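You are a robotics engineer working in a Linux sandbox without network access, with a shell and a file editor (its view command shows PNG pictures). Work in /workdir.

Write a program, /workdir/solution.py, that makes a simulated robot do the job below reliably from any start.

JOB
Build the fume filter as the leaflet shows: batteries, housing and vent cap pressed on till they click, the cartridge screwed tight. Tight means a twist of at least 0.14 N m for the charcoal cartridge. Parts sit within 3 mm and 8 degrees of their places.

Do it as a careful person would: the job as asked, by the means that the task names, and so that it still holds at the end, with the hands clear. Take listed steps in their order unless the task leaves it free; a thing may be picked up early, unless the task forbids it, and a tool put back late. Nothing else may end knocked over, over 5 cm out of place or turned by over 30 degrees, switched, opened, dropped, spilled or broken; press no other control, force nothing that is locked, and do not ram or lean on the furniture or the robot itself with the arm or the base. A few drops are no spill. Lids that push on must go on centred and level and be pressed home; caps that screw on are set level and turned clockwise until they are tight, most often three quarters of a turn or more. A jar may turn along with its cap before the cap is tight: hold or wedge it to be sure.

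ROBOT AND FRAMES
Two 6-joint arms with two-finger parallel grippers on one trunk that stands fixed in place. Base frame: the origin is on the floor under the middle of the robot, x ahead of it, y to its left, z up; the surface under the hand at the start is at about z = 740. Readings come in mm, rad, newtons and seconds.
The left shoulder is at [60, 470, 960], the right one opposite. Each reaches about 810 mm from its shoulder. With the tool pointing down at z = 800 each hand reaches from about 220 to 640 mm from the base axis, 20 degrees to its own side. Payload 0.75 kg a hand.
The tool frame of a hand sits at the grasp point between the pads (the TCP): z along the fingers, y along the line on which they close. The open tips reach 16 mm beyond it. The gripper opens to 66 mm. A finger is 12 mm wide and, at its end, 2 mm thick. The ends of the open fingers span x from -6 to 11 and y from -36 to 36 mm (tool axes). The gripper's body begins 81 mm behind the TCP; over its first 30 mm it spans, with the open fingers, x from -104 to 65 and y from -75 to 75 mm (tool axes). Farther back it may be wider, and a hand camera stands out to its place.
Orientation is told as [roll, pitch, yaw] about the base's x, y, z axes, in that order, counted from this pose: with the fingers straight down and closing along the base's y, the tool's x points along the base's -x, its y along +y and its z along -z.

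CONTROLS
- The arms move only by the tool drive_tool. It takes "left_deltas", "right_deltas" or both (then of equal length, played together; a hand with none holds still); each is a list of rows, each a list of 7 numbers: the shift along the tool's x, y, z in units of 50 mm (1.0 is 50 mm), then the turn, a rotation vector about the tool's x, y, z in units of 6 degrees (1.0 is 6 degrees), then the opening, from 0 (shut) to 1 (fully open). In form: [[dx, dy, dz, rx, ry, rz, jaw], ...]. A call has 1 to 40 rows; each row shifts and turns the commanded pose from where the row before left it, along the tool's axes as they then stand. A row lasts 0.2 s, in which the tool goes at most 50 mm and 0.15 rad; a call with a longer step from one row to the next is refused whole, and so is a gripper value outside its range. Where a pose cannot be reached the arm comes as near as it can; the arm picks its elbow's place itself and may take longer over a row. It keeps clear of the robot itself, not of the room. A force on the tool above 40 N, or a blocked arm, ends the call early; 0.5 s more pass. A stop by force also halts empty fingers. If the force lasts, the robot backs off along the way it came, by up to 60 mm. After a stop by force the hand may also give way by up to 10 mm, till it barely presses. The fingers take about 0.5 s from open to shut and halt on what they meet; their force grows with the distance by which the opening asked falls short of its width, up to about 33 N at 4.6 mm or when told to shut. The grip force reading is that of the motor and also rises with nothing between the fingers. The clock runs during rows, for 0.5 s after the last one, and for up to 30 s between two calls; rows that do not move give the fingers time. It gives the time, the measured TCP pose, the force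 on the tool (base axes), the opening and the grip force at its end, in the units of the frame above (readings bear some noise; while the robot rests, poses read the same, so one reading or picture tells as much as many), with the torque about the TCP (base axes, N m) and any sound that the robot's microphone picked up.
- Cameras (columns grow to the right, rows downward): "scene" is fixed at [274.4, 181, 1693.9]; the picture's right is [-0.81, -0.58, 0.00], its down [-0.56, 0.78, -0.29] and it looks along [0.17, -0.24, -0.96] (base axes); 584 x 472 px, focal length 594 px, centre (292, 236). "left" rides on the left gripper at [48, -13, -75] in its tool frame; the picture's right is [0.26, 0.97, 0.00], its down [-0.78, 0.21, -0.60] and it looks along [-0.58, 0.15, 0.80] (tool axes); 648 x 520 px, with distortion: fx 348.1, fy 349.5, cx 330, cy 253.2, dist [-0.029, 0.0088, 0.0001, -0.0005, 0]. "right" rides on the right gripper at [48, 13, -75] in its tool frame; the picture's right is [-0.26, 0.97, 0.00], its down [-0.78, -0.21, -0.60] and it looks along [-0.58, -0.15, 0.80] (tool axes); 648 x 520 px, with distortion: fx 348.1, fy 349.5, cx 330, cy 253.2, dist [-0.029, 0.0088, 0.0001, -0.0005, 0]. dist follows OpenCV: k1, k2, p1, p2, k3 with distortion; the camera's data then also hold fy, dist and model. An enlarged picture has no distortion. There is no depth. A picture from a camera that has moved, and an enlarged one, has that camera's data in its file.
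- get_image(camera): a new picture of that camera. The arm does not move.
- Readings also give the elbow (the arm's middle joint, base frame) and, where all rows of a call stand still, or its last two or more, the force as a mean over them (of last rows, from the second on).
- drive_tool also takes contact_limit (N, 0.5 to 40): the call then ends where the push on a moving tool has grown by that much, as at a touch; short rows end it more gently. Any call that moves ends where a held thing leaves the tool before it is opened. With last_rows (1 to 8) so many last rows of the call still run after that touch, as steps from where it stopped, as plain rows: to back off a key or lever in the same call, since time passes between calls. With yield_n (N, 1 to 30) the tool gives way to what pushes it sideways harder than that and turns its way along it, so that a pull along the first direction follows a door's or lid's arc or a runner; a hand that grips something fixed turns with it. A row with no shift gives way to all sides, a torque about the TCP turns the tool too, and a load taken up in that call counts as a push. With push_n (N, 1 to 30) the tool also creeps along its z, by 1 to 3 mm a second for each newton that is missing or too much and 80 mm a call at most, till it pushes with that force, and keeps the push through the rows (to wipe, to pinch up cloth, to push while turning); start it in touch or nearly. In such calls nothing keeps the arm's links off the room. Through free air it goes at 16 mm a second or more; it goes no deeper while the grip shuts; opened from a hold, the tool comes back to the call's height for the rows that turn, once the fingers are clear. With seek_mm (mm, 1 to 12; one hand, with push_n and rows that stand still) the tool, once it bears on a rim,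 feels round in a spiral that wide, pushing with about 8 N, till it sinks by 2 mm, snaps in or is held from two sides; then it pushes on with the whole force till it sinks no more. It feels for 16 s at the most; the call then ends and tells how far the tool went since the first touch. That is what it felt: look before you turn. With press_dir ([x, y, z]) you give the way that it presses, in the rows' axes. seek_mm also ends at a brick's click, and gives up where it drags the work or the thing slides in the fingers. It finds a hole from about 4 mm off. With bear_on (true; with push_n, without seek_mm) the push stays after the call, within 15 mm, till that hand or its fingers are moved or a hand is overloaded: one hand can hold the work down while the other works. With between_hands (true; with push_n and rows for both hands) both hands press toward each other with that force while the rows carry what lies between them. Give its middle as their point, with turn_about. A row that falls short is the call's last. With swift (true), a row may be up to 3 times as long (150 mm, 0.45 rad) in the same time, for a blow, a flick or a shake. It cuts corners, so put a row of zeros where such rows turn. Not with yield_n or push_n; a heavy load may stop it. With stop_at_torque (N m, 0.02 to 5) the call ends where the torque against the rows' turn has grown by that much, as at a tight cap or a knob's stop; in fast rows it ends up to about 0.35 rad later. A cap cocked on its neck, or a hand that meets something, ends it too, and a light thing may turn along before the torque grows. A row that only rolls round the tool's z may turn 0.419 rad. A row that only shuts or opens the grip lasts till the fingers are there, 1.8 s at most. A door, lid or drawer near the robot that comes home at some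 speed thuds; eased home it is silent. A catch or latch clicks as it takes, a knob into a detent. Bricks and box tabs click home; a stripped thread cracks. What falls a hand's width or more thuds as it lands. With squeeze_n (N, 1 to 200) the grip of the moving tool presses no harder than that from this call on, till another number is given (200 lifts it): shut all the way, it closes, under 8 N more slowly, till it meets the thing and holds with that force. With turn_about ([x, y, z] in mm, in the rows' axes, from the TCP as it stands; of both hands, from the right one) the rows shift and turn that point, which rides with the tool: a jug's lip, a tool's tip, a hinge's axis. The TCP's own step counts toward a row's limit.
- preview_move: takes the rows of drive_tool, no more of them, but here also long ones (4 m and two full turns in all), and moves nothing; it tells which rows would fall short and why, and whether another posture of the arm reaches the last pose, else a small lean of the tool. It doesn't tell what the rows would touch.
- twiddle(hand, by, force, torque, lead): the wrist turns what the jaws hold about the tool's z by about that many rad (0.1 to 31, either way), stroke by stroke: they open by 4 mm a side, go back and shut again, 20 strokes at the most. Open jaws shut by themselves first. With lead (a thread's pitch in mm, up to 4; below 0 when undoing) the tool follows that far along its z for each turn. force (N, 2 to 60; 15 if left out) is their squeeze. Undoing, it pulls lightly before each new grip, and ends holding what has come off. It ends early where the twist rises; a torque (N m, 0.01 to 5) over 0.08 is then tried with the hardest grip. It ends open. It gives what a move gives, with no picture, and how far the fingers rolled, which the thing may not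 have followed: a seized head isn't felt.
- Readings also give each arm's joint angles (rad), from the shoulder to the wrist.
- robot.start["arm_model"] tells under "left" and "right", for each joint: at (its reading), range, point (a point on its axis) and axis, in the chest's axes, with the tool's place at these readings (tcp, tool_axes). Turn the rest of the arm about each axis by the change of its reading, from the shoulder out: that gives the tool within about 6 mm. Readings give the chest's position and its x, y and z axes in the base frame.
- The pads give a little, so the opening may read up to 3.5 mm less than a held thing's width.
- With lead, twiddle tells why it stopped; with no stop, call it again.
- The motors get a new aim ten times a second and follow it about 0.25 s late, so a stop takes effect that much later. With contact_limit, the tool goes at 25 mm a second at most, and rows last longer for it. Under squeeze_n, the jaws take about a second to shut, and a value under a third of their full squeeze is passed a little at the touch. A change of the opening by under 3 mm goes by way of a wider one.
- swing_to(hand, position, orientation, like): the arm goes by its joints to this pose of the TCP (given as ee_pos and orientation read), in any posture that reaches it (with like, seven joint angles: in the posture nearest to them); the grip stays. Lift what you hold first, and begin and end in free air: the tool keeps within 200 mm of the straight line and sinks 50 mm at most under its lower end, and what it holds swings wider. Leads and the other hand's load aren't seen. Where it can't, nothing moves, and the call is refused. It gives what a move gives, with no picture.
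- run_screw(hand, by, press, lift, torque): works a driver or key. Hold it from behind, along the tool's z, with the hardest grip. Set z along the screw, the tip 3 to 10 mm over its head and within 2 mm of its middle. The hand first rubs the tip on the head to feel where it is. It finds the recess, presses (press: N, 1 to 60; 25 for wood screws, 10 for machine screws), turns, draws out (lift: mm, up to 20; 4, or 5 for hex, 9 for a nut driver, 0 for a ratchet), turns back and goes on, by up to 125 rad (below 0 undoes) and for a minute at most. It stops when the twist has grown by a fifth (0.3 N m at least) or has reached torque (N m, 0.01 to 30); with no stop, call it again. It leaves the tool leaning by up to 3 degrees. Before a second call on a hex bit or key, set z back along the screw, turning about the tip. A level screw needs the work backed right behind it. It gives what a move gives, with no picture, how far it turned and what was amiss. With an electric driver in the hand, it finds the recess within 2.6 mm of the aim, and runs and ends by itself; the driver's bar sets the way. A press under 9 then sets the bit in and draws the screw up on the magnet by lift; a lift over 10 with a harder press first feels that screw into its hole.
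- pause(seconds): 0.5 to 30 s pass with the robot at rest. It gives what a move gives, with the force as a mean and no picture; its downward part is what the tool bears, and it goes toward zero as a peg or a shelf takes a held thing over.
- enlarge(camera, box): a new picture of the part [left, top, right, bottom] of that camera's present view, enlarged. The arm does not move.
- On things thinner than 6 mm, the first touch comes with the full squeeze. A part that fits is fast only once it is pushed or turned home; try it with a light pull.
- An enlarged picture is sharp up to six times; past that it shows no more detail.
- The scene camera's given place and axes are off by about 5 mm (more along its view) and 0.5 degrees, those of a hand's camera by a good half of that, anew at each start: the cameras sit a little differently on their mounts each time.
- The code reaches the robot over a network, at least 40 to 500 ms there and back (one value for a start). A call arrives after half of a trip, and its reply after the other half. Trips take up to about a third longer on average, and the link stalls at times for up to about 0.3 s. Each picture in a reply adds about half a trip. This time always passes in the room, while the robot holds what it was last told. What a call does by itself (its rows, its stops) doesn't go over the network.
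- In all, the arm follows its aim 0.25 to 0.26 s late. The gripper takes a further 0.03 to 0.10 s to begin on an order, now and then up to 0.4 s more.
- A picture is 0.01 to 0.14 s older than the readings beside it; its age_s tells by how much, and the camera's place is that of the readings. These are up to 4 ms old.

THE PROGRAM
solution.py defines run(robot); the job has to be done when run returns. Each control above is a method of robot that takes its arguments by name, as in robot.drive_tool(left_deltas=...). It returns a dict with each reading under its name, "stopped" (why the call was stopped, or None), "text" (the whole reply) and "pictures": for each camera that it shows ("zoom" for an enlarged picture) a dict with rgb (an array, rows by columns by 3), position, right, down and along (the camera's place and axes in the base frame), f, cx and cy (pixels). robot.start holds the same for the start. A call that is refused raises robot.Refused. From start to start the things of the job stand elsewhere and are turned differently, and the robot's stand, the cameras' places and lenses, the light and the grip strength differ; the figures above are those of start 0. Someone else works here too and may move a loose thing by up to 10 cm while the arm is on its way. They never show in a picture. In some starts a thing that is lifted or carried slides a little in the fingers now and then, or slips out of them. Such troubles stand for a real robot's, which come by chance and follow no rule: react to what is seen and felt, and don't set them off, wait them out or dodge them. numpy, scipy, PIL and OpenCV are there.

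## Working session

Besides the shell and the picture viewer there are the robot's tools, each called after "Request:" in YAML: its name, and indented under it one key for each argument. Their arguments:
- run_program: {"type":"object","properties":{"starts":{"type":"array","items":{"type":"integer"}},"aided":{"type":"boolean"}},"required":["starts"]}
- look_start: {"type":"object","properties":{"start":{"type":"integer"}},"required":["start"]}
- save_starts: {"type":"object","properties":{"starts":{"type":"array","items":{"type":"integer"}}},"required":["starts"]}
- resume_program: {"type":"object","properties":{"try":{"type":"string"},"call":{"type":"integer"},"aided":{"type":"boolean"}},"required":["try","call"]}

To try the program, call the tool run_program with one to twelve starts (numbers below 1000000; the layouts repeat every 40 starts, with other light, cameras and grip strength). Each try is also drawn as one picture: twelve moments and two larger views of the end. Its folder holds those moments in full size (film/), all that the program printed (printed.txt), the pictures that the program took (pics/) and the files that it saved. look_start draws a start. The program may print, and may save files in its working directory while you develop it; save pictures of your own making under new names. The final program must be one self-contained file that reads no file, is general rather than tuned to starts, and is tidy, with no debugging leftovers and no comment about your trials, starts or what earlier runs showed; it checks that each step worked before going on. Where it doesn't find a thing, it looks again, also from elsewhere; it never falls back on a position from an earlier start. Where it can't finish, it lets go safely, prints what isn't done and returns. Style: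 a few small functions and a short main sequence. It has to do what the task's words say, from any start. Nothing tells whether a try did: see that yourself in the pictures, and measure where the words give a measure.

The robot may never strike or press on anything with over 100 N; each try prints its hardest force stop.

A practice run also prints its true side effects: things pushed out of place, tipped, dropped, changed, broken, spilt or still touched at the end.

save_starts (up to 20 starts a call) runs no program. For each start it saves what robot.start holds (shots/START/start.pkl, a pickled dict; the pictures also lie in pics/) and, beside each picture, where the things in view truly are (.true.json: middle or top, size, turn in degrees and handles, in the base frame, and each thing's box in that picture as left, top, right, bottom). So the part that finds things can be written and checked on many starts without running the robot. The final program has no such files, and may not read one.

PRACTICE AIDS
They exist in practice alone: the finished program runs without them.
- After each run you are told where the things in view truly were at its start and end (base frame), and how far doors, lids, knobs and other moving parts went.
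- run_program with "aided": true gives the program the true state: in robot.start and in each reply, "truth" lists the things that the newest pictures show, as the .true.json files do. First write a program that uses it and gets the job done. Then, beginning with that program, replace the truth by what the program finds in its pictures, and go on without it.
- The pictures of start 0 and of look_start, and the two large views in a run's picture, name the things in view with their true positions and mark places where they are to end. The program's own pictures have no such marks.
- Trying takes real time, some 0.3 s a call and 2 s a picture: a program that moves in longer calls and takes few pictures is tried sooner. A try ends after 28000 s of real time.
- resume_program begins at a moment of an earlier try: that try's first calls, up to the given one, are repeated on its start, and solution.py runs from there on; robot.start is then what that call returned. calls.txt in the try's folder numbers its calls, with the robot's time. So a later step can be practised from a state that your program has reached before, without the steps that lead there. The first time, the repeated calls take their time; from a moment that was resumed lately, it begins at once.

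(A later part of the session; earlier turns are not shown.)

```bash
cd /workdir && cat src/f_plan.py
```

```text
# ---------------------------------------------------------------- the things on the table

class Grip(NamedTuple):
    yaw: float             # of the hand on the part
    width: float           # between the pads
    tips: float            # how high on the part the fingertips end
    ledge: bool = False    # the tips rest on the part
    upright: bool = False  # the hand stands right on the part's axis
    price: float = 0.0
    ahead: float = 0.0     # how far along the part's x the pads lie
    leans: tuple = (0, 8, 16, 24, 32, 40, -10, -20, -30)


class Posture(NamedTuple):
    quarters: int = 0  # how many quarter turns a part has tipped over; on its side, its top lies toward x
    yaw: float = 0.0   # its turn about its own axis before that


class Kind(NamedTuple):
    size: tuple
    sides: int           # in how many turns it looks the same
    grips: tuple         # those that serve to mount it
    spare: tuple = ()    # more that serve to move it about on the mat
    seats: tuple = ()    # where it goes, on the chassis
    entry: float = 0.0   # how far above its seat it rests when it has missed
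    inside: float = 0.0  # and how far at the most when it has gone in
    press: float = 0.0   # the most newtons with which it is pressed, still held, till it clicks
    hides: bool = False  # whether it hides its seat from the camera of the hand that holds it
    sinks: float = -1.0  # how far above its seat it is lowered to


ROUND = 16
AROUND = np.arange(8) * np.pi / 8
KINDS = {
    "chassis": Kind((152, 68, 21), 2, (), (Grip(0, 47, 10, True), Grip(np.pi / 2, 47, 10, True))),
    "fan": Kind((40, 40, 20), 4, (Grip(0, 40, 9),), (), (shift(z=10),), 6, 4),
    "battery": Kind((26, 40, 22), 2, (Grip(0, 40, 8), Grip(np.pi / 2, 26, 8, price=1.5)), (),
                    (shift(45, 0, 10.5), shift(-45, 0, 10.5)), 6.5, 5.2, 27),
    "housing": Kind((140, 56, 40), 2, (Grip(0, 56, 10),), tuple(Grip(yaw, 32, 30, True, price=1.5) for yaw in AROUND),
                    (shift(z=10.5),), 10, 4.5, 33, True),
    "cartridge": Kind((50, 50, 57), ROUND, (Grip(0, 50, 26, upright=True),), (Grip(0, 50, 26),), (shift(z=42.5),),
                      9, 7.5, hides=True, sinks=3.5),
    "dust filter": Kind((34, 34, 20), ROUND, (Grip(0, 34, 11),), (), (shift(z=92.5),), 7, 4),
    "vent cap": Kind((50, 50, 25), ROUND, (Grip(0, 50, 9),), (), (shift(z=92.5),), 7, 5),
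}
ON_HOUSING = (Grip(np.pi / 2, 54, 40.7, True),)
ON_CAP = tuple(Grip(yaw, 12, 117.5, True) for yaw in AROUND)
ON_CARTRIDGE = tuple(Grip(yaw, 50, 70, upright=True) for yaw in AROUND)


UPRIGHT, ON_SIDE, ON_END, UPSIDE_DOWN = Posture(), Posture(1), Posture(1, np.pi / 2), Posture(2)
FALLS = {"fan": (ON_SIDE, UPSIDE_DOWN), "battery": (ON_SIDE, ON_END, UPSIDE_DOWN), "cartridge": (ON_SIDE,),
         "dust filter": (ON_SIDE,), "vent cap": (ON_SIDE, UPSIDE_DOWN)}


class Thing:
    """A part, with the parts that have been mounted on it. Its frame has z up and its origin under its middle, however it lies."""

    def __init__(self, name, at=None, posture=UPRIGHT):
        self.name, self.pose = name, at
        self.lay(posture)

    def lay(self, posture):
        """Take on the shape, the looks and the grips of a posture."""
        self.posture, self.rest = posture, np.eye(4)
        self.kind, self.pieces, self.faces = KINDS[self.name], SHAPES[self.name], FACES[self.name]
        self.grips = self.kind.grips + self.kind.spare
        if posture != UPRIGHT:
            self.tip_over()
        self.top, self.radius = self.kind.size[2], max(norm(piece.points[:, :2]).max() for piece in self.pieces)
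        corners = np.array(oblong(*self.kind.size[:2], 5, self.radius * (self.kind.sides == ROUND)))
        self.rim = np.vstack([*np.linspace(corners, np.roll(corners, 1, 0), 10), corners * (0.5, 0, 1)])
        self.hull = np.vstack([corners * (1, 1, 0), corners * (1, 1, self.top / 5)])

    def tip_over(self):
        """The grips of a fallen part's kind are those with which the hand can turn it a quarter back."""
        axes = turn((0, self.posture.quarters * np.pi / 2, 0)) @ turn((0, 0, self.posture.yaw))
        x, y, z = np.rint(np.abs(axes) @ self.kind.size)
        curved, sides = self.kind.sides == ROUND, self.kind.sides if self.posture == UPSIDE_DOWN else 1
        length, colour = BANDS.get(self.name, (x, self.faces[0].tint))
        self.rest = pose((0, 0, z / 2), axes) @ shift(z=-self.kind.size[2] / 2)
        self.pieces = [piece.moved(self.rest) for piece in self.pieces if piece.solid]
        self.faces = [disc(x / 2, z, colour) if sides == ROUND else patch(length, y, colour, shift(z=0.7 * z if curved else z))]
        self.grips = [Grip(yaw, y, max(z / 2 - 9, 8)) for yaw in (0, np.pi)]
        turners = [Grip(yaw, y, max(z / 2 - 8, 7), ahead=max(15 - x / 2, 0), leans=(lean,)) for yaw, lean in ((0, -40), (np.pi, 50))]
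        self.kind = Kind((x, y, z), sides, tuple(turners))

    def turned_back(self):
        """The posture that a fallen part has after a quarter turn back, and the pose of its new frame in the present one."""
        posture = ON_SIDE if self.posture == UPSIDE_DOWN else UPRIGHT
        return posture, self.rest @ inv(Thing(self.name, None, posture).rest)

    def plus(self, part, seat):
        built = copy.copy(self)
        built.pieces = self.pieces + [piece.moved(seat) for piece in part.pieces]
        built.faces = self.faces + [face.moved(seat) for face in part.faces]
        built.top = max(self.top, seat[2, 3] + part.top)
        if part.name == "battery":
            built.grips = self.grips[:1]
        if part.name == "housing":
            built.grips = [grip._replace(tips=grip.tips + seat[2, 3]) for grip in part.kind.grips]
        return built

    def gap(self, points, most=25.0):
        local = apply(inv(self.pose), points)
        local = local[(local[:, 2] < self.top + most) & (norm(local[:, :2]) < self.radius + most)]
        solid = [p.planes for p in self.pieces if p.solid and len(local)]
        return min([most] + [(local @ planes[:, :3].T + planes[:, 3]).max(1).min() for planes in solid])


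class Bench:
    """The arms, the assembly, the parts that are still loose, and how far the work has got."""

    def __init__(self, robot):
        self.robot, self.arms = robot, [Arm(robot, hand) for hand in HANDS]
        self.scene, self.mat = View(robot.start["pictures"]["scene"]), None
        self.steps = [(name, seat) for name, kind in KINDS.items() for seat in kind.seats]
        self.base, self.loose = Thing("chassis"), [Thing(name) for name, _ in self.steps]
        self.untight, self.cap_loose, self.troubles, self.fallen = False, False, 0, set()

    def others(self, *things):
        return [other for other in (self.base, *self.loose) if other not in things and other.pose is not None]

    def on_mat(self, points):
        return np.abs(points[:, :2] - points[:, :2].clip(*self.mat)).max() < 8 and points[:, 0].min() > 255

    def distances(self, place):
        return sorted(norm(place[:2, 3] - (arm.chain.shoulder + arm.slack.place)[:2]) for arm in self.arms)

    def unlatched(self):
        """Whether the housing's latch was heard to let go."""
        return any(arm.popped for arm in self.arms)

    def relatched(self):
        for arm in self.arms:
            arm.popped = False

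    def too_far_to_screw(self):
        needed = self.untight or any(part.name == "cartridge" for part in self.loose)
        return needed and self.distances(self.base.pose)[0] > UPRIGHT_REACH

    def undone(self):
        return (["pressing the housing home"] * self.unlatched() + ["tightening the cartridge"] * self.untight
                + ["mounting the " + name for name, _ in self.steps] + ["pressing the vent cap home"] * self.cap_loose)


# ---------------------------------------------------------------- choosing a hand and a grasp

PADS = 10.0
NO_WAY, STOPOVER = 40.0, 3.0
UPRIGHT_REACH = 572.0  # from the shoulder


class Grasp(NamedTuple):
    cost: float
    thing: Thing = None
    arm: Arm = None
    grip: Grip = None
    hold: np.ndarray = None   # the part's pose in the tool's frame
    start: np.ndarray = None  # its pose where it is taken and where it is put, each in the turn that suits the arm
    end: np.ndarray = None
    mounts: bool = False      # whether that end is its seat
    rights: bool = False      # whether it is turned a quarter toward upright on the way


def cheapest(grasps):
    return min(grasps, key=lambda grasp: grasp.cost, default=Grasp(NO_WAY))


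@functools.lru_cache(None)
def hand_points(opening):
    """Points all over the fingers and on the front of the gripper's body, in the tool's frame."""
    points = [(x, y, z) for x in np.linspace(-104, 65, 10) for y in np.linspace(-75, 75, 9) for z in (-81, -111)]
    for z in np.r_[16:-30:-6, -30:-81:-12]:
        low, high, thick = (np.interp(z, (-80, -30, 16), v) for v in ((-36, -18, -1.5), (34, 18, 9), (36, 23, 1)))
        points += [(x, side * (opening / 2 + y), z) for x in np.linspace(low, high, 4) for y in (0, thick) for side in (1, -1)]
    return np.array(points)


def opening_for(grip):
    return min(grip.width + (12 if grip.ledge else 20), OPEN)


def holds(grips):
    """The ways to hold a part: a price, the grip, and the part's pose in the tool's frame."""
    for grip in grips:
        for lean in deg((0,) if grip.upright else grip.leans):
            height = grip.tips + (16 - PADS) * np.cos(lean) + 5.2 * abs(np.sin(lean))
            pads = flat(grip.ahead, 0, grip.yaw, height) @ pose(axes=turn((0, -lean, 0)) @ DOWN)
            tool = pads @ shift(0 if grip.upright else -3.75, 0, -PADS)
            yield grip.price + (lean / 0.45) ** 2 + 0.5 * (lean < 0), grip, inv(tool)


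def strain(arm, tool):
    """How awkward it is for the arm to have the tool here, and somewhat higher."""
    price = 0.0
    for q in (arm.joints(tool), arm.joints(shift(z=55) @ tool)):
        room = np.minimum(q - LOW, HIGH - q).min()
        if q[2] < 0.55 or room < 0.05 or q[4] < 0.3:
            return np.inf
        price += 5 * max(1.15 - q[2], 0) ** 2 + max(0.6 - room, 0) + 20 * max(0.14 - room, 0) + 0.02 * q[5] ** 2
    return price if apply(tool, [(0, 0, -90), (0, 0, -HAND)])[:, 0].min() > 245 else np.inf


def crowding(tool, opening, wall, loose, base):
    """A price for the hand's coming near the loose things, the assembly or the leaflet that leans back from `wall`."""
    points = apply(tool, hand_points(opening))
    leaflet = np.min(wall + 0.65 * (points[:, 2] - TABLE) - points[:, 0])
    least = min([leaflet, 4 * base.gap(points) + 4 if base else 25] + [thing.gap(points) for thing in loose])
    return np.inf if least < 3 else max(18 - least, 0) ** 2 / 50


def easiest(grasp, place, loose, base=None, limit=NO_WAY, sides=None):
    """Of the turns in which a part looks the same at a place (on the base, or else on the mat), the easiest, with its price."""
    turned = [place @ spin(a) for a in np.linspace(0, 2 * np.pi, sides or grasp.thing.kind.sides, endpoint=False)]
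    opening, weight = (grasp.grip.width + 6, 1.5) if base else (opening_for(grasp.grip), 1.0)
    wall = max(555.0, apply(place, grasp.thing.rim)[:, 0].max() + 10)
    best = limit, None
    for price, k in sorted((weight * strain(grasp.arm, T @ inv(grasp.hold)), k) for k, T in enumerate(turned)):
        if price < best[0]:
            price += crowding(turned[k] @ inv(grasp.hold), opening, wall, loose, base)
            best = min(best, (price, turned[k]), key=lambda choice: choice[0])
    return best


def grasps_at(bench, thing, grips, seat=None):
    """All ways to hold a thing where it lies, or at a seat, the cheapest first."""
    found, base = [], bench.base
    site = (thing.pose, bench.others(thing)) if seat is None else (base.pose @ seat, bench.others(thing, base), base)
    for (price, grip, hold), arm in itertools.product(holds(grips), bench.arms):
        cost, start = easiest(Grasp(0, thing, arm, grip, hold), *site)
        if start is not None:
            found.append(Grasp(price + cost, thing, arm, grip, hold, start))
    return sorted(found, key=lambda grasp: grasp.cost)


def best_to(grasps, place, loose, base=None, limit=NO_WAY):
    """The best of these grasps to take a part on to a place; one without an arm if none stays under the limit."""
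    best = Grasp(limit)
    for grasp in grasps:
        if grasp.cost < best.cost:
            cost, end = easiest(grasp, place, loose, base, best.cost - grasp.cost)
            best = best if end is None else grasp._replace(cost=grasp.cost + cost, end=end, mounts=base is not None)
    return best


def free_spots(bench, thing, ghosts=()):
    """Poses for a part on the mat where nothing is in its way, each with the room around it."""
    turns = {1: 8, 2: 6, 4: 3, ROUND: 1}[thing.kind.sides]
    for x, y, k in itertools.product(range(290, 516, 25), range(-200, 201, 25), range(turns)):
        spot = flat(x, y, 2 * np.pi / thing.kind.sides * k / turns)
        points = apply(spot, thing.rim)
        room = min(other.gap(points, 45) for other in [*bench.others(thing), *ghosts]) if bench.on_mat(points) else 0
        if room > 15:
            yield room, spot


def by_stopover(bench, thing, onward, best):
    """A grasp that takes a part to a spot from which one of the onward grasps can take it, if that is cheaper than `best`."""
    outs, others = grasps_at(bench, thing, thing.grips)[:8], bench.others(thing)
    for room, spot in free_spots(bench, thing):
        rest = STOPOVER + (45 - room) / 30 + best_to(onward, spot, others, limit=best.cost - STOPOVER).cost
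        first = best_to(outs, spot, others, limit=2 * (best.cost - rest))
        best = first._replace(cost=rest + first.cost / 2) if first.arm else best
    return best


def route(bench, thing, seat):
    """The first grasp on a part's way to its seat, priced for the whole way. It may end at a stopover on the mat."""
    base, grips = bench.base, thing.kind.grips
    best = best_to(grasps_at(bench, thing, grips), base.pose @ seat, bench.others(thing, base), base)
    return by_stopover(bench, thing, grasps_at(bench, thing, grips, seat)[:6], best) if best.cost > STOPOVER else best


def set_right(bench, thing):
    """A grasp that turns a fallen part a quarter back or, failing that, lays it where that can be done."""
    (posture, step), grips = thing.turned_back(), thing.kind.grips
    turned = Thing(thing.name, None, posture)
    best = to_better_place(bench, turned, [grasp._replace(thing=turned, hold=grasp.hold @ step) for grasp in grasps_at(bench, thing, grips)])
    if best.arm:
        return best._replace(thing=thing, hold=best.hold @ inv(step), rights=True)
    turners = [Grasp(0, thing, arm, grip, hold) for (_, grip, hold), arm in itertools.product(holds(grips), bench.arms)]
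    return by_stopover(bench, thing, turners, Grasp(NO_WAY))


def to_better_place(bench, thing, grasps, ghosts=()):
    """Of these grasps, the one that best takes a part to a free spot within easy reach."""
    best = Grasp(2 * NO_WAY)
    for room, spot in free_spots(bench, thing, ghosts):
        near, far = bench.distances(spot)
        remote = (max(near - 535, 0) + 0.5 * (far - 500) + 2 * (45 - room)) / 16
        grasp = best_to(grasps, spot, bench.others(thing), limit=best.cost - remote)
        best = grasp._replace(cost=grasp.cost + remote) if grasp.arm else best
    return best


def clear_away(bench, parts, ghosts=()):
    """A grasp that takes the first of these parts that can be taken to a better place."""
    for part in parts:
        grasp = to_better_place(bench, part, grasps_at(bench, part, part.grips)[:8], ghosts)
        if grasp.arm:
            return grasp
    raise Trouble("there is no way to get at the next part")


def nearest(bench, thing, place):
    """The loose parts that stand near a thing at a place, the nearest first."""
    gaps = {part: part.gap(apply(place, thing.rim), 100) for part in bench.others(thing, bench.base)}
    return sorted((part for part in gaps if gaps[part] < 80), key=gaps.get)


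def bring_near(bench):
    """A grasp that slides the assembly to where a hand can stand upright on it, or that first clears its way."""
    base, ways = bench.base, []
    gaps = {part: part.gap(apply(base.pose, base.rim)) for part in bench.loose}
    for step in itertools.product(range(-180, 181, 15), repeat=2):
        path = [shift(*point) for point in np.linspace((0, 0), step, 7)[1:]]
        near = bench.distances(path[-1] @ base.pose)[0]
        if near < UPRIGHT_REACH - 17 and bench.on_mat(apply(path[-1] @ base.pose, base.rim)):
            swept = np.vstack([apply(T @ base.pose, base.rim) for T in path])
            blockers = [part for part in bench.loose if part.gap(swept) < min(14, gaps[part] - 1)]
            squeezed = sum(25 - part.gap(swept[-len(base.rim):]) for part in bench.loose if part not in blockers)
            ways.append(((norm(np.array(step)) + 2 * max(near - 530, 0) + 2 * squeezed) / 40 + 8 * len(blockers), path, blockers))
    ways, grasps = sorted(ways, key=lambda way: way[0])[:20], grasps_at(bench, base, base.grips)[:8]
    if ways and ways[0][2]:
        return clear_away(bench, ways[0][2], [Thing("chassis", T @ base.pose) for T in ways[0][1]])
    best = cheapest(grasp._replace(cost=price + grasp.cost + max(easiest(grasp, T @ grasp.start, bench.loose, sides=1)[0] for T in path),
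                                   end=path[-1] @ grasp.start)
                    for (price, path, blockers), grasp in itertools.product(ways, grasps) if not blockers)
    return best if best.cost < NO_WAY else clear_away(bench, nearest(bench, base, base.pose))


def next_grasp(bench):
    """What to take next, and where to."""
    base, (name, seat) = bench.base, bench.steps[0]
    if bench.too_far_to_screw():
        return bring_near(bench)
    parts = sorted((part for part in bench.loose if part.name == name), key=lambda part: -part.posture.quarters)
    best = cheapest(route(bench, part, seat) for part in parts) if parts[0].posture == UPRIGHT else set_right(bench, parts[0])
    if best.arm:
        return best
    crowded = base.pose @ seat if grasps_at(bench, parts[0], parts[0].grips) else parts[0].pose
    return clear_away(bench, nearest(bench, parts[0], crowded))
```

```bash
cd /workdir && cat src/h_job.py
```

```text
# ---------------------------------------------------------------- what the hand's camera tells

# How far a thing may lie from where it is expected, in mm and rad.
UNSEEN = (12, 12, 12, 0.05, 0.05, 0.1)   # at first sight
PERCHED = (12, 12, 15, 0.2, 0.2, 0.2)    # at first sight, on the assembly
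ROUGH = (12, 12, 5, 0.025, 0.025, 0.05)  # with the arm's slack known
CLOSE = (2, 2, 2, 0.01, 0.01, 0.015)     # from one look to the next
SPUN = (3, 3, 2, 0.01, 0.01, 0.2)        # when it may have turned along with the cartridge


def sight(arm, view, thing, blockers, spread):
    """Find a thing on the table near where the map has it, and correct the map and the arm's slack by it."""
    guess, wide, perched = inv(view.pose) @ thing.pose, spread in (UNSEEN, ROUGH), thing.pose[2, 3] > TABLE + 1
    spread = PERCHED if perched and wide else spread
    T, score = search(view, thing.pieces, guess, spread, blockers, *((90, 0.9) if wide else (24, 0.62)))
    if thing.name == "vent cap" and thing.posture == UPRIGHT:
        T, score = best_fit(view, thing.pieces, [T @ spin(deg(a)) for a in (0, -7.5, 7.5)], guess, spread[:5] + (1,), blockers)
    DEBUG_draw(view, [(thing.pieces, T, blockers)], "see " + thing.name)  #D
    if score < (0.47 if wide else 0.25):
        raise Trouble(f"the {thing.name} is not where it was")
    seen = view.pose @ T
    if perched:
        print("      perched", thing.name, "%.2f" % score, show(seen))  #D
        thing.pose = seen
        return
    turned = thing.kind.sides == ROUND or spread == SPUN or abs(wrap(yaw_of(seen) - yaw_of(thing.pose))) > deg(8)
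    before = thing.pose  #D
    yaw = yaw_of(seen if turned else thing.pose)
    place = arm.tool[:2, 3] - (spin(yaw) @ inv(T) @ inv(arm.mount))[:2, 3]
    thing.pose = flat(*(place + 0.6 * wide * (thing.pose[:2, 3] - place)), yaw)
    arm.fix(thing.pose @ inv(T) @ inv(arm.mount))
    print("      sight", thing.name, "%.2f" % score, "moved", show(inv(before) @ thing.pose), "slack", show(pose(*arm.slack)))  #D


def in_hand(arm, view, thing, hold):
    """Where a part now sits between the fingers. It can slide along the pads and turn about the line they close on."""
    pads = inv(hold) @ shift(z=PADS)
    axes = np.array([twist(pads @ untwist(v) @ inv(pads)) for v in np.eye(6) * 1e-3]).T * 1e3
    own = np.diag([0, 0, 0, 0, 0, 0.01 * (thing.kind.sides == ROUND)])
    tight, wide = (axes @ np.diag(np.square([mm, across, mm, 0.006, rad, 0.006])) @ axes.T + own
                   for mm, across, rad in ((0.7, 0.3, 0.015), (6, 1.2, 0.2)))
    guess, blockers = inv(arm.mount) @ hold, [arm.fingers()]
    T, score = refine(view, thing.pieces, guess, guess, tight, blockers, (4, 3, 2, 2))
    if score < 0.92:
        starts = [guess] + slide(view, thing.pieces, guess, 40, blockers, 2)
        other = best_fit(view, thing.pieces, starts, guess, wide, blockers)
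        T, score = other if other[1] > np.clip(0.72, score + 0.1, score + 0.2) else (T, score)
    DEBUG_draw(view, [(thing.pieces, T, blockers)], "held " + thing.name)  #D
    print("      held", thing.name, "%.2f" % score, "change", show(inv(guess) @ T), "width", arm.width)  #D
    if score < 0.3 or arm.width < 15:
        raise Trouble(f"the {thing.name} is not in the hand")
    return arm.mount @ T


def lie(arm, part, base, seat):
    """How the part that was mounted last lies to its seat."""
    view = arm.view()
    sight(arm, view, base, [arm.fingers(), (part.pieces, inv(view.pose) @ base.pose @ seat, 4.0)], SPUN)
    camera = inv(arm.tool @ arm.mount)
    guess, blockers = camera @ base.pose @ seat, [arm.fingers(), (base.pieces[:-len(part.pieces)], camera @ base.pose, -0.5)]
    T, score = best_fit(view, part.pieces, [guess @ shift(z=z) for z in (0, 3, 6)], guess, [1.5, 1.5, 4, 0.04, 0.04, 0.04], blockers, reaches=(6, 4, 3, 2))
    DEBUG_draw(view, [(part.pieces, T, blockers)], "lie " + part.name)  #D
    print("      lie", part.name, "%.2f" % score, show(inv(guess) @ T))  #D
    if score < 0.3:
        raise Trouble(f"the {part.name} is not on its seat")
    return inv(guess) @ T


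def within(error, millimetres, degrees):
    return norm(error[:2, 3]) < millimetres and norm(turn_of(error)) < deg(degrees)


def seated(part, error, millimetres, degrees):
    return error[2, 3] < part.kind.inside and within(error, millimetres, degrees)


# ---------------------------------------------------------------- taking and placing

SEARCH = ((0, 0), (0, 0), (1.5, 1.5), (-1.5, -1.5), (1.5, -1.5), (-1.5, 1.5))  # where a seat is tried for, in turn
LIGHT_GRIP = 7  # N: too light to pull the housing off by the cartridge


def carry(arm, goal, things, load=np.zeros((0, 3))):
    """Lift the hand over what stands along its way, go to above the goal, and come down to it."""
    points = np.vstack([hand_points(OPEN), load])
    if norm(goal[:2, 3] - arm.tool[:2, 3]) < 25 and norm(turn_of(inv(goal) @ arm.tool)) < 0.2:
        return arm.move(goal)
    way = [arm.chain.tool(q) for q in arm.arc(goal)]
    trace, hang = np.array([T[:2, 3] for T in way]), max(T[2, 3] - apply(T, points)[:, 2].min() for T in [*way, arm.tool, goal])
    top = max([TABLE] + [thing.pose[2, 3] + thing.top for thing in things if norm(trace - thing.pose[:2, 3]).min() < thing.radius + 100])
    start, end = (shift(z=max(top + 25 + hang - T[2, 3], 0)) @ T for T in (arm.tool, goal))
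    if norm(start[:3, 3] - arm.tool[:3, 3]) > 1:
        arm.move(start, 20)
    arm.travel(arm.arc(end))
    if norm(end[:3, 3] - goal[:3, 3]) > 1:
        arm.move(goal, 20)


def reach(grasp, others):
    """Bring the open fingers around a thing, or down on its ledge. Returns the thing's pose in the tool's frame."""
    arm, thing, grip = grasp.arm, grasp.thing, grasp.grip
    turned, over = inv(thing.pose) @ grasp.start, thing.top - grip.tips + 7

    def goal(rise):
        return shift(z=rise) @ thing.pose @ turned @ inv(grasp.hold)

    arm.jaw = opening_for(grip)
    carry(arm, goal(over) @ shift(z=-30), [thing, *others])
    sight(arm, arm.view(), thing, [arm.fingers()], UNSEEN)
    for rise in (over, 4 * grip.ledge):
        for _ in range(4):
            arm.move(goal(rise), 8)
            sight(arm, arm.view(), thing, [arm.fingers()], CLOSE)
            error = inv(grasp.hold) @ inv(goal(rise)) @ arm.tool @ grasp.hold
            print("    reach", thing.name, rise, show(error))  #D
            if within(error, 2, 2) and (rise or abs(error[2, 3]) < 2.5):
                break
    if grip.ledge:
        arm.follow(arm.line(goal(-2), 3), relax=False)
    return untwist(twist(inv(arm.tool) @ goal(0)) * (1, 0, 1, 0, 1, 0)) @ grasp.hold


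def take_hold(grasp, others):
    arm, hold = grasp.arm, reach(grasp, others)
    if grasp.grip.ledge:
        arm.rest()
    arm.grip(0)
    print("    gripped", arm.width, arm.reply[arm.hand + "_grasp_force"])  #D
    if abs(arm.width + 1.2 - grasp.grip.width) > 3:
        raise Trouble(f"the fingers missed the {grasp.thing.name}")
    return hold


def pick(grasp, others):
    """Take a part from the table. Returns its pose in the tool's frame."""
    arm, hold = grasp.arm, take_hold(grasp, others)
    arm.load = grasp._replace(cost=0, hold=hold)
    arm.move(shift(z=15) @ arm.tool)
    return in_hand(arm, arm.view(), grasp.thing, hold)


def let_go(arm):
    arm.rest()
    arm.grip(arm.width + 9)


def withdraw(arm):
    arm.load = None
    arm.move(shift(z=45) @ arm.tool)


def drag(grasp, others):
    """Slide the assembly along the mat; it is too heavy to lift."""
    take_hold(grasp, others)
    grasp.arm.follow(grasp.arm.line(shift(*(grasp.end - grasp.start)[:2, 3]) @ grasp.arm.tool, 6))
    print("    dragged", grasp.arm.reply[grasp.arm.hand + "_contact_force"], grasp.arm.width)  #D
    let_go(grasp.arm)
    withdraw(grasp.arm)


def set_down(grasp, hold, others):
    """Stand a held part on the mat."""
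    arm, thing, spot = grasp.arm, grasp.thing, grasp.end
    carry(arm, shift(z=12) @ spot @ inv(hold), others, apply(hold, thing.hull))
    with contextlib.suppress(Trouble):
        hold = in_hand(arm, arm.view(), thing, hold)
    arm.follow(arm.line(shift(z=-4) @ spot @ inv(hold), 4), relax=False)
    stands = arm.tool @ hold
    print("    set down", show(inv(spot) @ stands), arm.reply[arm.hand + "_contact_force"])  #D
    if stands[2, 3] > TABLE + 9:
        raise Trouble(f"something lies where the {thing.name} was to stand")
    thing.pose = flat(*stands[:2, 3], yaw_of(stands))
    let_go(arm)
    withdraw(arm)


def relocate(grasp, others):
    """Take a part to another spot on the mat, turning it a quarter toward upright if that is the plan."""
    hold = pick(grasp, others)
    if grasp.rights:
        posture, step = grasp.thing.turned_back()
        grasp.thing.lay(posture)
        hold, grasp.arm.load = hold @ step, grasp.arm.load._replace(hold=hold @ step)
    set_down(grasp, hold, others)


def look(arm, thing, hold, base, spread=CLOSE):
    """Take one picture of the held part and, unless it hides that, of the assembly. Returns the part's pose in the hand."""
    view = arm.view()
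    hold = in_hand(arm, view, thing, hold)
    if spread != CLOSE or not thing.kind.hides:
        sight(arm, view, base, [arm.fingers(), (thing.pieces, inv(arm.mount) @ hold, 1.0)], spread)
    return hold


def rehearse(grasp, base, seat, others):
    """Look at a seat with the empty hand, from where it will hold the part. Returns the assembly's pose and the arm's slack there."""
    arm = grasp.arm
    arm.jaw = OPEN
    for rise, spread in ((45, UNSEEN), (4, CLOSE), (4, CLOSE)):
        carry(arm, shift(z=grasp.thing.kind.entry + rise) @ base.pose @ seat @ inv(grasp.hold), [base, *others])
        sight(arm, arm.view(), base, [arm.fingers()], spread)
    return base.pose, arm.slack


def vantage(arm, goal, thing, hold, base, others):
    """The pose near a goal from which the camera learns most about the assembly, past the fingers and the held part."""
    blockers = [arm.fingers(), (thing.pieces, inv(arm.mount) @ hold, 6.0)]
    load, heading = apply(hold, thing.rim - (0, 0, 5)), spin(yaw_of(goal @ pose(axes=DOWN)))

    def worth(tool):
        q, T = arm.joints(tool), inv(tool @ arm.mount) @ base.pose
        room = min([25] + [other.gap(apply(tool, np.vstack([load, hand_points(OPEN)]))) for other in others])
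        outline = Outline(arm.lens, base.pieces, T, blockers, 8.0)
        if room < 20 or q[2] < 0.55 or np.minimum(q - LOW, HIGH - q).min() < 0.05 or len(outline.points) < 12:
            return -np.inf
        J = leverage(arm.lens, outline, T)[arm.lens.shows(outline.pixels, 30)] * ROUGH
        return np.linalg.slogdet(J.T @ J / 16 + np.eye(6))[1] - norm(tool[:3, 3] - goal[:3, 3]) / 25

    offsets = itertools.product((50, 30, 10), (0, 25, -25, -50), (0, -30, 30, -55, 55, -80, 80))
    return max((shift(*apply(heading, (x, y, z))) @ goal for z, x, y in offsets), key=worth)


def bring_over(arm, thing, hold, base, seat, others, rehearsed):
    """Carry a held part to above its seat, with a look at the assembly on the way. Returns the part's pose in the hand."""
    def goal():
        return shift(z=max(base.top - seat[2, 3], thing.kind.entry) + 8) @ base.pose @ seat @ inv(hold)

    load = apply(hold, thing.hull)
    base.pose, arm.slack = rehearsed or (base.pose, arm.slack)
    carry(arm, vantage(arm, goal(), thing, hold, base, others), [base, *others], load)
    print("    vantage", show(inv(goal()) @ arm.tool))  #D
    expected, hold = inv(arm.tool) @ base.pose, look(arm, thing, hold, base, ROUGH)
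    print("    check" if rehearsed else "    seen", show(inv(expected) @ inv(arm.tool) @ base.pose))  #D
    if rehearsed and within(inv(expected) @ inv(arm.tool) @ base.pose, 4, 2.2):
        base.pose, arm.slack = rehearsed
    carry(arm, goal(), others, load)
    return hold


def line_up(arm, thing, hold, base, seat):
    """Bring a held part to just above its seat. Returns its pose in the hand."""
    for _ in range(7):
        arm.move(shift(z=thing.kind.entry + 4) @ base.pose @ seat @ inv(hold), 8)
        hold = look(arm, thing, hold, base)
        print("    line_up", show(inv(base.pose @ seat) @ arm.tool @ hold))  #D
        if within(inv(base.pose @ seat) @ arm.tool @ hold, 0.8, 1.2):
            break
    return hold


def holds_fast(arm, pull):
    """Try to lift the held part by so many mm, which the soft joints make a light pull. Returns whether it stayed."""
    height = arm.read[2, 3]
    arm.follow(arm.line(shift(z=pull) @ arm.tool))
    print("    PULL", arm.read[2, 3] - height, arm.reply[arm.hand + "_contact_force"])  #D
    return arm.read[2, 3] < height + 0.45 * pull


def insert(arm, thing, hold, base, seat):
    """Lower a held part into its seat and, if it is one to be pressed, press it till it clicks. Returns whether it latched."""
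    snaps, kind = arm.snaps, thing.kind
    for offset in SEARCH:
        hold = line_up(arm, thing, hold, base, seat @ shift(*offset))
        if thing.name == "cartridge":
            arm.grip(0, LIGHT_GRIP)
        arm.follow(arm.line(base.pose @ seat @ shift(*offset, kind.sinks) @ inv(hold), 2.5), relax=False)
        if arm.snaps > snaps:
            return True
        hold = look(arm, thing, hold, base)
        error = inv(base.pose @ seat) @ arm.tool @ hold
        print("    DOWN", thing.name, show(error), arm.reply[arm.hand + "_contact_force"])  #D
        if not kind.press and seated(thing, error, 2.5, 4):
            return False
        pressed = kind.press and seated(thing, error, 4, 3)
        if pressed and arm.press(kind.press) or holds_fast(arm, kind.entry + 8) and pressed:
            return True
        print("    MISSED")  #D
    raise Trouble(f"the {thing.name} does not go in")


# ---------------------------------------------------------------- screwing the cartridge on

def wind(arm, q, angle):
    """Command the wrist to turn on clockwise from the angles q, which follow. Returns the twist that it then feels."""
    start = q.copy()
    q[5] += angle * arm.chain.sense
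    if not arm.command([(start + q) / 2, q, q]):
        raise Trouble("the cartridge could not be turned")
    print(" %.2f" % -np.dot(arm.reply[arm.hand + "_wrist_torque"], arm.read[:3, 2]), end="")  #D
    return -np.dot(arm.reply[arm.hand + "_wrist_torque"], arm.read[:3, 2])


def stroke(arm):
    """Turn the cartridge as far as the wrist goes. Returns whether it ran home."""
    arm.grip(0, LIGHT_GRIP)
    arm.rest()
    q, stiff = arm.chain.joints(arm.read) + arm.sag, 0
    while q[5] * arm.chain.sense < WRIST - 0.8 and stiff < 3:
        stiff = stiff + 1 if wind(arm, q, 0.05 if stiff else 0.3) > TIGHT else 0
    print("  stroke", arm.reply[arm.hand + "_contact_force"], arm.width)  #D
    return stiff == 3


def tighten(arm):
    """Give it a last firm twist, pushing down so that the chassis stays. Returns whether the twist was well over tight."""
    arm.grip(0, 18)
    arm.follow(arm.line(shift(z=-2) @ arm.tool, 2), relax=False)
    q, twists = arm.pushing(6), [0.0, 0.0]
    while len(twists) < 12 and twists[-2] < 2.5 * TIGHT:
        twists = sorted(twists + [wind(arm, q, 0.05)])
    print("  TIGHTEN", ["%.2f" % t for t in twists[-2:]], arm.reply[arm.hand + "_contact_force"], arm.width)  #D
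    return twists[-2] > 1.7 * TIGHT


def new_stroke(arm, part, base, seat):
    """Open the hand, turn the wrist back and centre the fingers on the cartridge again."""
    hold = next(holds(part.kind.grips))[2]

    def centred(error):
        place = base.pose @ seat @ shift(z=error[2, 3])
        return place @ spin(yaw_of(inv(place) @ arm.tool @ hold)) @ inv(hold)

    arm.grip(OPEN)
    q = arm.joints(centred(lie(arm, part, base, seat)))
    arm.travel([np.r_[q[:5], a] for a in np.linspace(arm.chain.joints(arm.read)[5], -WRIST * arm.chain.sense, 40)])
    for _ in range(3):
        goal = centred(lie(arm, part, base, seat))
        print("    centre", show(inv(goal) @ arm.tool))  #D
        if within(inv(goal) @ arm.tool, 1.2, 1.5):
            break
        arm.move(goal)


def screw(bench, arm):
    """Screw down the cartridge that the hand is around, till it is tight or the housing's latch is heard to let go."""
    part, seat = Thing("cartridge"), KINDS["cartridge"].seats[0]
    for _ in range(7):
        if stroke(arm) and not bench.unlatched() and lie(arm, part, bench.base, seat)[2, 3] < 3:
            bench.untight = not tighten(arm)
        if bench.unlatched() or not bench.untight:
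            arm.grip(OPEN)
            return withdraw(arm)
        new_stroke(arm, part, bench.base, seat)
    raise Trouble("the cartridge does not tighten")
```

```bash
cd /workdir && cat src/d_kin.py src/e_arm.py src/y_debug.py x3.py x2.py ed.py sum.sh log.sh
```

```text
# ---------------------------------------------------------------- the arm's geometry

UPPER, OFFSET, FORE, HAND = 300.0, 59.5, 300.0, 199.7
LOW = np.array([-3.054, -1.815, 0.035, -3.054, -1.832, -3.054])
HIGH = np.array([3.054, 1.221, 3.106, 3.054, 2.199, 3.054])


class Chain:
    """An arm's six joints: azimuth, shoulder, elbow, forearm roll, wrist pitch and wrist roll."""

    def __init__(self, shoulder, sense):
        self.shoulder, self.sense = np.asarray(shoulder, float), sense

    def frames(self, q):
        T, frames = pose(self.shoulder), []
        links = [(0, 0, 0), (0, 0, 0), (OFFSET, 0, UPPER), (0, 0, FORE), (0, 0, 0), (0, 0, 0)]
        for k, (angle, link) in enumerate(zip(q, links)):
            axis = np.array((0, 1, 0) if k in (1, 2, 4) else (0, 0, self.sense))
            T = T @ pose(link, turn(angle * axis))
            frames.append((T[:3, 3], T[:3, :3] @ axis))
        return frames, T @ shift(z=HAND)

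    def tool(self, q):
        return self.frames(q)[1]

    def jacobian(self, q):
        frames, T = self.frames(q)
        return np.array([np.r_[np.cross(axis, T[:3, 3] - point), axis] for point, axis in frames]).T

    def joints(self, T):
        """Joint angles for a tool pose, elbow up; the elbow's is negative where the pose is too far."""
        x, y, z = T[:3, 3] - HAND * T[:3, 2] - self.shoulder
        azimuth, span, upper = np.arctan2(y, x), np.sqrt(x * x + y * y + z * z), np.hypot(UPPER, OFFSET)
        bend = np.arccos(np.clip((span ** 2 - upper ** 2 - FORE ** 2) / (2 * upper * FORE), -1, 1))
        lift = np.arctan2(np.hypot(x, y), z) - np.arctan2(FORE * np.sin(bend), upper + FORE * np.cos(bend))
        skew = np.arctan2(OFFSET, UPPER)
        (ca, cp), (sa, sp) = np.cos([azimuth, lift + bend]), np.sin([azimuth, lift + bend])
        W = np.array([[ca * cp, sa * cp, -sp], [-sa, ca, 0], [ca * sp, sa * sp, cp]]) @ T[:3, :3]
        rolls = self.sense * np.array([azimuth, np.arctan2(W[1, 2], W[0, 2]), np.arctan2(W[2, 1], -W[2, 0])])
        elbow = bend + skew if span < upper + FORE else -1.0
        return np.array([rolls[0], lift - skew, elbow, rolls[1], np.arccos(np.clip(W[2, 2], -1, 1)), rolls[2]])


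# ---------------------------------------------------------------- moving an arm

STICTION = np.array([2.0, 20.0, 7.5, 3.5, 3.5, 2.0]) * 1e-3
SAG = np.array([0.0, -11.0, 2.0, 0.0, -1.0, 0.0]) * 1e-3
STIFFNESS = np.array([300.0, 310.0, 310.0, 120.0, 120.0, 120.0]) * 1e3
ROW_UNITS = np.r_[[50.0] * 3, [deg(6)] * 3]
OPEN, WRIST = 66.0, 2.8


class Slack(NamedTuple):
    """What has to be added to the readings of a tool's place and axes."""
    place: np.ndarray
    axes: np.ndarray


class Arm:
    """One arm. Its methods speak of where the tool truly is, as its camera last measured against the readings."""

    def __init__(self, robot, hand):
        self.robot, self.hand = robot, hand
        shoulder = np.add(robot.start["arm_model"][hand]["point"][1], robot.start["chest position"])
        self.chain = Chain(shoulder, -1 if hand == "left" else 1)
        self.slack, self.sag, self.astray = Slack(np.zeros(3), np.eye(3)), SAG.copy(), False
        self.jaw, self.load, self.snaps, self.popped = OPEN, None, 0, False
        self.take(robot.start)
        self.aim, self.led = self.read, self.chain.joints(self.read)
        self.lens = View(robot.start["pictures"][hand])
        self.calibrate(self.lens)
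        self.home = self.out_of_sight(robot.start["pictures"]["scene"]["position"])

    def out_of_sight(self, eye):
        """A resting pose in which the arm hides nothing of the bench from a camera."""
        rays = np.array([np.linspace((x, y, TABLE), eye, 30) for x in np.linspace(*BENCH[0], 5) for y in np.linspace(*BENCH[1], 8)])

        def room(T):
            frames = self.chain.frames(self.chain.joints(T))[0]
            limb = np.vstack([np.linspace(frames[2][0], frames[4][0], 6), np.linspace(frames[4][0], T[:3, 3], 4)])
            return min(norm(rays[:, :, None] - limb).min(), 110)

        return max((flat(*self.chain.shoulder[:2], -self.chain.sense * deg(a), 950) @ pose((210, 0, 0), DOWN)
                    for a in (0, 30, 60, 90)), key=room)

    def take(self, reply):
        axes = Rotation.from_euler("xyz", reply[self.hand + "_orientation"]).as_matrix() @ DOWN
        self.read, self.reply = pose(reply[self.hand + "_ee_pos"], axes), reply
        self.width = reply[self.hand + "_gripper_width"]
        heard = " ".join(line for line in reply["text"].splitlines() if line.startswith("heard"))
        self.snaps, self.popped = self.snaps + heard.count("snap"), self.popped or "pop" in heard
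        DEBUG_reply(self)  #D

    @property
    def tool(self):
        return pose(self.read[:3, 3] + self.slack.place, self.slack.axes @ self.read[:3, :3])

    def fix(self, tool):
        self.slack = Slack(tool[:3, 3] - self.read[:3, 3], tool[:3, :3] @ self.read[:3, :3].T)

    def joints(self, tool):
        return self.chain.joints(pose(tool[:3, 3] - self.slack.place, self.slack.axes.T @ tool[:3, :3]))

    def drive(self, aims, **options):
        """Send commanded poses, one a row. Returns whether all of them ran."""
        for first in range(0, len(aims), 40):
            part = [self.aim] + aims[first:first + 40]
            rows = [[*map(float, twist(inv(a) @ b) / ROW_UNITS), self.jaw / OPEN] for a, b in zip(part, part[1:])]
            self.take(self.robot.drive_tool(**{self.hand + "_deltas": rows}, **options))
            self.aim = self.read if self.reply["stopped"] else part[-1]
            self.astray |= "out of reach" in self.reply["text"]
            if self.reply["stopped"]:
                return False
        return True

    def restate_aim(self):
        """In free air, name the commanded pose outright: after a row that fell short, the sum of the rows no longer tells it."""
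        angles = Rotation.from_matrix(self.aim[:3, :3] @ DOWN).as_euler("xyz")
        self.take(self.robot.swing_to(hand=self.hand, position=self.aim[:3, 3].tolist(), orientation=angles.tolist(),
                                      like=self.reply[self.hand + "_joint angles"]))
        self.astray = False

    def command(self, angles, **options):
        """Command these joint angles one after the other, in as many rows as that takes."""
        poses = [self.aim]
        for q in angles:
            start, end = poses[-1], self.chain.tool(np.clip(q, LOW, HIGH))
            count = int(np.max(norm(twist(inv(start) @ end).reshape(2, 3)) / (48, 0.145))) + 1
            poses += [between(start, end, (k + 1) / count) for k in range(count)]
        return self.drive(poses[1:], **options)

    def follow(self, path, relax=True):
        """Run through joint angles, each led by its joint's friction, and ease off at the end."""
        path = np.array([self.chain.joints(self.read), *path])
        if np.any(path[1:] < LOW) or np.any(path[1:] > HIGH):
            raise Trouble(f"the {self.hand} arm does not reach there")
        aims = list(path[1:] + self.sag + STICTION * np.tanh(np.diff(path, axis=0) / 1e-3))
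        self.led = aims[-1]
        return self.command(aims + [self.led] * 2 + [path[-1] + self.sag] * relax)

    def pushing(self, force):
        """The angles to command so that the tool pushes straight down with this force, where the last path ended."""
        return self.led - force * self.chain.jacobian(self.chain.joints(self.read))[2] / STIFFNESS

    def press(self, most):
        """Push down harder and harder, from where the last path ended, till a latch snaps. Returns whether one did."""
        snaps = self.snaps
        for force in np.arange(3, most + 1, 3):
            if not self.command([self.pushing(force)] * 2) or self.snaps > snaps:
                break
        print("    pressed", force, self.reply[self.hand + "_contact_force"])  #D
        return self.snaps > snaps

    def line(self, goal, step=12.0):
        start = self.tool
        count = int(np.max(norm(twist(inv(start) @ goal).reshape(2, 3)) / (step, 0.1))) + 1
        return [self.joints(between(start, goal, (k + 1) / count)) for k in range(count)]

    def arc(self, goal):
        """A path by the joints on which the height changes evenly."""
        a, b = self.chain.joints(self.read), self.joints(goal)
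        count = int(max(norm(goal[:3, 3] - self.tool[:3, 3]) / 32, norm(b - a) / 0.14)) + 2
        path = []
        for share in 0.5 - 0.5 * np.cos(np.linspace(0, np.pi, count + 3)[1:]):
            T = self.chain.tool(a + share * (b - a))
            T[2, 3] = max(T[2, 3], self.read[2, 3] + share * (goal[2, 3] - self.tool[2, 3]))
            q = self.chain.joints(T)
            path.append(q if q[2] > 0 else a + share * (b - a))
        return path

    def travel(self, path):
        """Follow a path through free air, and learn from the miss how the joints sag."""
        if not self.follow(path) or norm(self.chain.tool(path[-1])[:3, 3] - self.read[:3, 3]) > 35:
            raise Trouble(f"the {self.hand} arm fell short: {self.reply['stopped'] or 'out of reach'}")
        self.sag += 0.5 * np.clip(path[-1] - self.chain.joints(self.read), -0.008, 0.008)

    def move(self, goal, step=12.0):
        self.travel(self.line(goal, step))

    def rest(self):
        self.follow([self.chain.joints(self.read)])

    def grip(self, opening, squeeze=200):
        self.jaw = float(np.clip(opening, 0, OPEN))
        self.drive([self.aim] * (3 if opening else 9), squeeze_n=squeeze)

    def view(self):
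        view = View(self.robot.get_image(camera=self.hand)["pictures"][self.hand])
        view.pose = self.tool @ self.mount
        return view

    def fingers(self):
        return finger_shape(self.width), inv(self.mount), 1.5

    def calibrate(self, view):
        """Find how the camera sits on its mount, from the fingers in its picture."""
        T = given = inv(view.pose) @ self.read
        for steps, reaches in (((-3, 3), (30, 20, 12)), ((0, -2.5, 2.5), ())):
            starts = [T @ shift(*step) for step in itertools.product(steps, repeat=3)]
            T, score = best_fit(view, finger_shape(self.width), starts, given, [2.5] * 3 + [0.004] * 3, reaches=reaches + (8, 5, 3, 2, 2))
        print("calibrated", self.hand, "%.2f" % score, show(inv(given) @ T))  #D
        self.mount = inv(T)


import pickle, time
np.set_printoptions(precision=1, suppress=True, linewidth=200)
KNOWN = ("clock", "left_", "right_", "chest", "left joints", "right joints", "stops so far")
LOG = []
import builtins, os
def print(*a, **k):
    if 'lib' in __name__: return builtins.print(*a, **k)
    with open('log.txt', 'a') as f: builtins.print(*a, **k, file=f)
    if a and str(a[0]).startswith(('Trouble', 'Not done', 'The fume')): builtins.print(*a, **k)
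def DEBUG_reply(arm):
    extra = [l for l in arm.reply["text"].split("\n") if not l.startswith(KNOWN)]
    if extra and arm.reply["clock"] > 0: print("      >>", arm.reply["clock"], arm.hand, extra)
def DEBUG_draw(view, items, name):
    im = view.rgb.astype("u1")
    for pieces, T, blockers in items:
        o = Outline(view, pieces, T, blockers)
        if len(o.points) == 0: continue
        off, q = match(view, o, 2)
        for p, f, w in zip(o.pixels, off, q):
            cv2.circle(im, tuple(int(x) for x in np.rint(p)), 1, (0, 255, 255) if w > 0 and abs(f) < 1.3 else (255, 0, 0), -1)
    LOG.append(name)
    print("  #%d" % len(LOG), end="")
    pickle.dump((dict(rgb=cv2.imencode(".jpg", view.rgb.astype("u1"), [1, 98])[1], focal=view.focal, centre=view.centre, bend=view.bend, pose=view.pose),
                 [([(p.points, p.tint, p.solid) for p in pieces], T, [([(p.points, p.tint, p.solid) for p in b], U, m) for b, U, m in bl]) for pieces, T, bl in items]), open("e%03d.pkl" % len(LOG), "wb"))
    cv2.imwrite("d%03d_%s.jpg" % (len(LOG), name.replace(" ", "_")), im[..., ::-1])
def show(T):
    v = twist(T); return "[%.1f %.1f %.1f | %.1f %.1f %.1f]" % (*v[:3], *np.degrees(v[3:]))
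def desc(g):
    if g.arm is None: return 'NONE'
    lean=np.degrees(np.arcsin(g.hold[0,2]));q=[g.arm.joints(T@inv(g.hold))[2] for T in (g.start,g.end)]
    return '%.1f%s%d/%d(%.1f,%.1f)'%(g.cost,g.arm.hand[0].upper(),round(-lean),g.grip.width,*q)+' RIGHTS' * g.rights + ('' if g.mounts else '[%d,%d>%d,%d]'%(*g.start[:2,3],*g.end[:2,3]))
NAMES={'filter chassis':'chassis','filter fan':'fan','battery pack':'battery','filter housing':'housing','charcoal cartridge':'cartridge','dust filter':'dust filter','vent cap':'vent cap'}
class Counted:
    def __init__(s, robot, n=0): s.r, s.n, s.start, s.Refused = robot, n, robot.start, robot.Refused
    def __getattr__(s, k):
        f = getattr(s.r, k)
        def g(**kw):
            s.n += 1; r = f(**kw)
            if r.get('truth'): s.truth = r['truth']
            if k == 'enlarge':
                s.tell(); cv2.imwrite('z%03d.jpg' % s.n, r['pictures']['zoom']['rgb'][..., ::-1])
            return r
        return g
    truth = ()
    def tell(s):
        T = [t for t in s.truth if t['name'] in NAMES]
        if T: print('TRUTH', s.n, *['%s %d,%d,%d y%d%s;' % (NAMES[t['name']][:4], *t['centre'][:2], t['foot_top_z'][0] - 740, t['yaw'], ' TILT%d' % t['tilt'] if t['tilt'] else '') for t in T])
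def checkpoint(bench):
    robot = bench.robot
    try: checkpoint_(bench)
    except Exception as e: print('checkpoint failed', e)
    for o in (bench, *bench.arms): o.robot = robot
def checkpoint_(bench):
    robot = bench.robot
    for o in (bench, *bench.arms): o.robot = None
    class P(pickle.Pickler):
        def persistent_id(s, o): return o.__name__ if isinstance(o, type) and o.__name__ in ('Bench','Arm','Chain','Thing','Piece','View','Grip','Kind','Grasp','Slack','Posture') else None
    with open('c%04d.pkl' % robot.n, 'wb') as f:
        d = copy.copy(bench); d.arms = [copy.copy(a) for a in bench.arms]
        for a in d.arms: a.reply = {k: v for k, v in a.reply.items() if k != 'pictures'}; a.lens = small(a.lens)
        d.scene = small(d.scene); P(f).dump(d)
    for o in (bench, *bench.arms): o.robot = robot
def small(v):
    v = copy.copy(v); v.rgb = v.smooth = None; return v
def restore(robot, run, n):
    class U(pickle.Unpickler):
        def persistent_load(s, k): return globals()[k]
    bench = U(open('/workdir/runs/%s/c%04d.pkl' % (run, n), 'rb')).load(); robot = Counted(robot, n)
    for o in (bench, *bench.arms): o.robot = robot
    return bench
def afresh(robot, start, n, done):
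    """A bench for a resumed try without a checkpoint, with parked arms and `done` parts mounted."""
    st = dict(robot.pause(seconds=0.5)); st['arm_model'] = pickle.load(open('/workdir/shots/%d/start.pkl' % start, 'rb'))['arm_model']
    st['pictures'] = {c: robot.get_image(camera=c)['pictures'][c] for c in ('scene', 'left', 'right')}
    robot = Counted(robot, n + 4); robot.start = st; bench = Bench(robot)
    for a in bench.arms:
        r = robot.swing_to(hand=a.hand, position=st[a.hand + '_ee_pos'], orientation=st[a.hand + '_orientation'], like=st[a.hand + '_joint angles']); a.take(r)
    for _ in range(done):
        name, seat = bench.steps.pop(0); part = bench.loose.pop(0); bench.base = bench.base.plus(part, seat)
    return bench
def truth_gap(robot, name):
    robot.get_image(camera='scene'); T = {t['name']: t for t in robot.truth}
    if name not in T or 'filter chassis' not in T: return 'hidden'
    c, t = T['filter chassis'], T[name]; d = apply(spin(-deg(c['yaw'])), np.subtract(t['centre'], c['centre']))
    return 'true %s yaw %d/%d tilt %d foot %d' % (d, c['yaw'], t['yaw'], t['tilt'], t['foot_top_z'][0] - 740)

def DEBUG_load(path):
    d, items = pickle.load(open(path, "rb")); A = d["pose"]
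    v = View(dict(rgb=cv2.imdecode(d["rgb"], 1), f=d["focal"][0], fy=d["focal"][1], cx=d["centre"][0], cy=d["centre"][1], dist=d["bend"], position=A[:3, 3], right=A[:3, 0], down=A[:3, 1], along=A[:3, 2]))
    P, T, bl = items[0]
    return v, [Piece(*p) for p in P], T, [([Piece(*p) for p in b], U, m) for b, U, m in bl]


def run(robot):
    robot = Counted(robot); bench = Bench(robot); survey(bench)
    odd = int(robot.start['left_ee_pos'][0]) % 2
    for part, flips in zip(list(bench.loose), ((2, 1, 2, 0, 1, 1, 2), (1, 2, 1, 0, 1, 1, 1))[ODD]):
        if not flips: continue
        pieces = part.pieces; part.lay(UPSIDE_DOWN)
        if part.name == 'cartridge': part.pieces = pieces
        for _ in range(5):
            if part.posture.quarters == 2 - flips: break
            grasp = set_right(bench, part); print('PLAN', part.name, desc(grasp), robot.n)
            if not grasp.arm: break
            if not tries(bench, lambda b: relocate(grasp, bench.others(part))):
                tries(bench, free_hands, park); break
            park(bench)
        scene_chart(bench)
    bench.fallen = set(FALLS)
    for part in bench.loose: part.lay(UPRIGHT)
    tries(bench, survey); checkpoint(bench)
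ODD = 0


def run(robot):
    bench = restore(robot, '036_start6', 106)
    r = bench.robot; inner = r.r
    class Spy:
        def __getattr__(s, k):
            f = getattr(inner, k)
            def g(**kw):
                out = f(**kw)
                if r.n > 134: print('RAW', r.n, k, [l for l in out['text'].split('\n') if not l.startswith(('right', 'chest', 'left_j', 'left j', 'left_el', 'left_or', 'left_wr', 'left_gr'))])
                if r.n > 150: raise SystemExit
                return out
            return g
    r.r = Spy()
    try: advance(bench)
    except SystemExit: pass
def sub(path, a, b):
    path = '/workdir/src/' + path; s = open(path).read(); assert s.count(a) == 1, (path, a, s.count(a)); open(path, 'w').write(s.replace(a, b))
def swap(path, a, b, new):
    path = '/workdir/src/' + path; s = open(path).read(); i = s.index(a); j = s.index(b, i + 1) if b else len(s); open(path, 'w').write(s[:i] + new + s[j:])
A, B, C, D, E, F, G, J, M, Y = 'a_geom.py b_parts.py c_see.py d_kin.py e_arm.py f_plan.py g_survey.py h_job.py h_main.py y_debug.py'.split()
#!/bin/bash
# sum.sh NNN: compact summary of a batch
for d in /workdir/runs/$1_start*; do r=$(basename $d); echo "== $r calls $(wc -l < $d/calls.txt) plans $(grep -c PLAN $d/log.txt)"
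./log.sh $r "${2:-Trouble|Not done|built|>>.*(pop|stopped|reach|thud|crack)|TIGHTEN|MISSED|TIPS|Error}" 130 | sed 's/.*TIGHTEN/TIGHTEN/'; done
#!/bin/bash
# log.sh run [pattern] [width]: compact log
f=/workdir/runs/$1/log.txt; [ -f $f ] || f=/workdir/runs/$1/printed.txt
grep -E "${2:-PLAN|Trouble|>>|TIGHTEN|MISSED|DOWN|pressed|Error}" $f | sed 's/  */ /g;s/^ //' | cut -c1-${3:-170}
```

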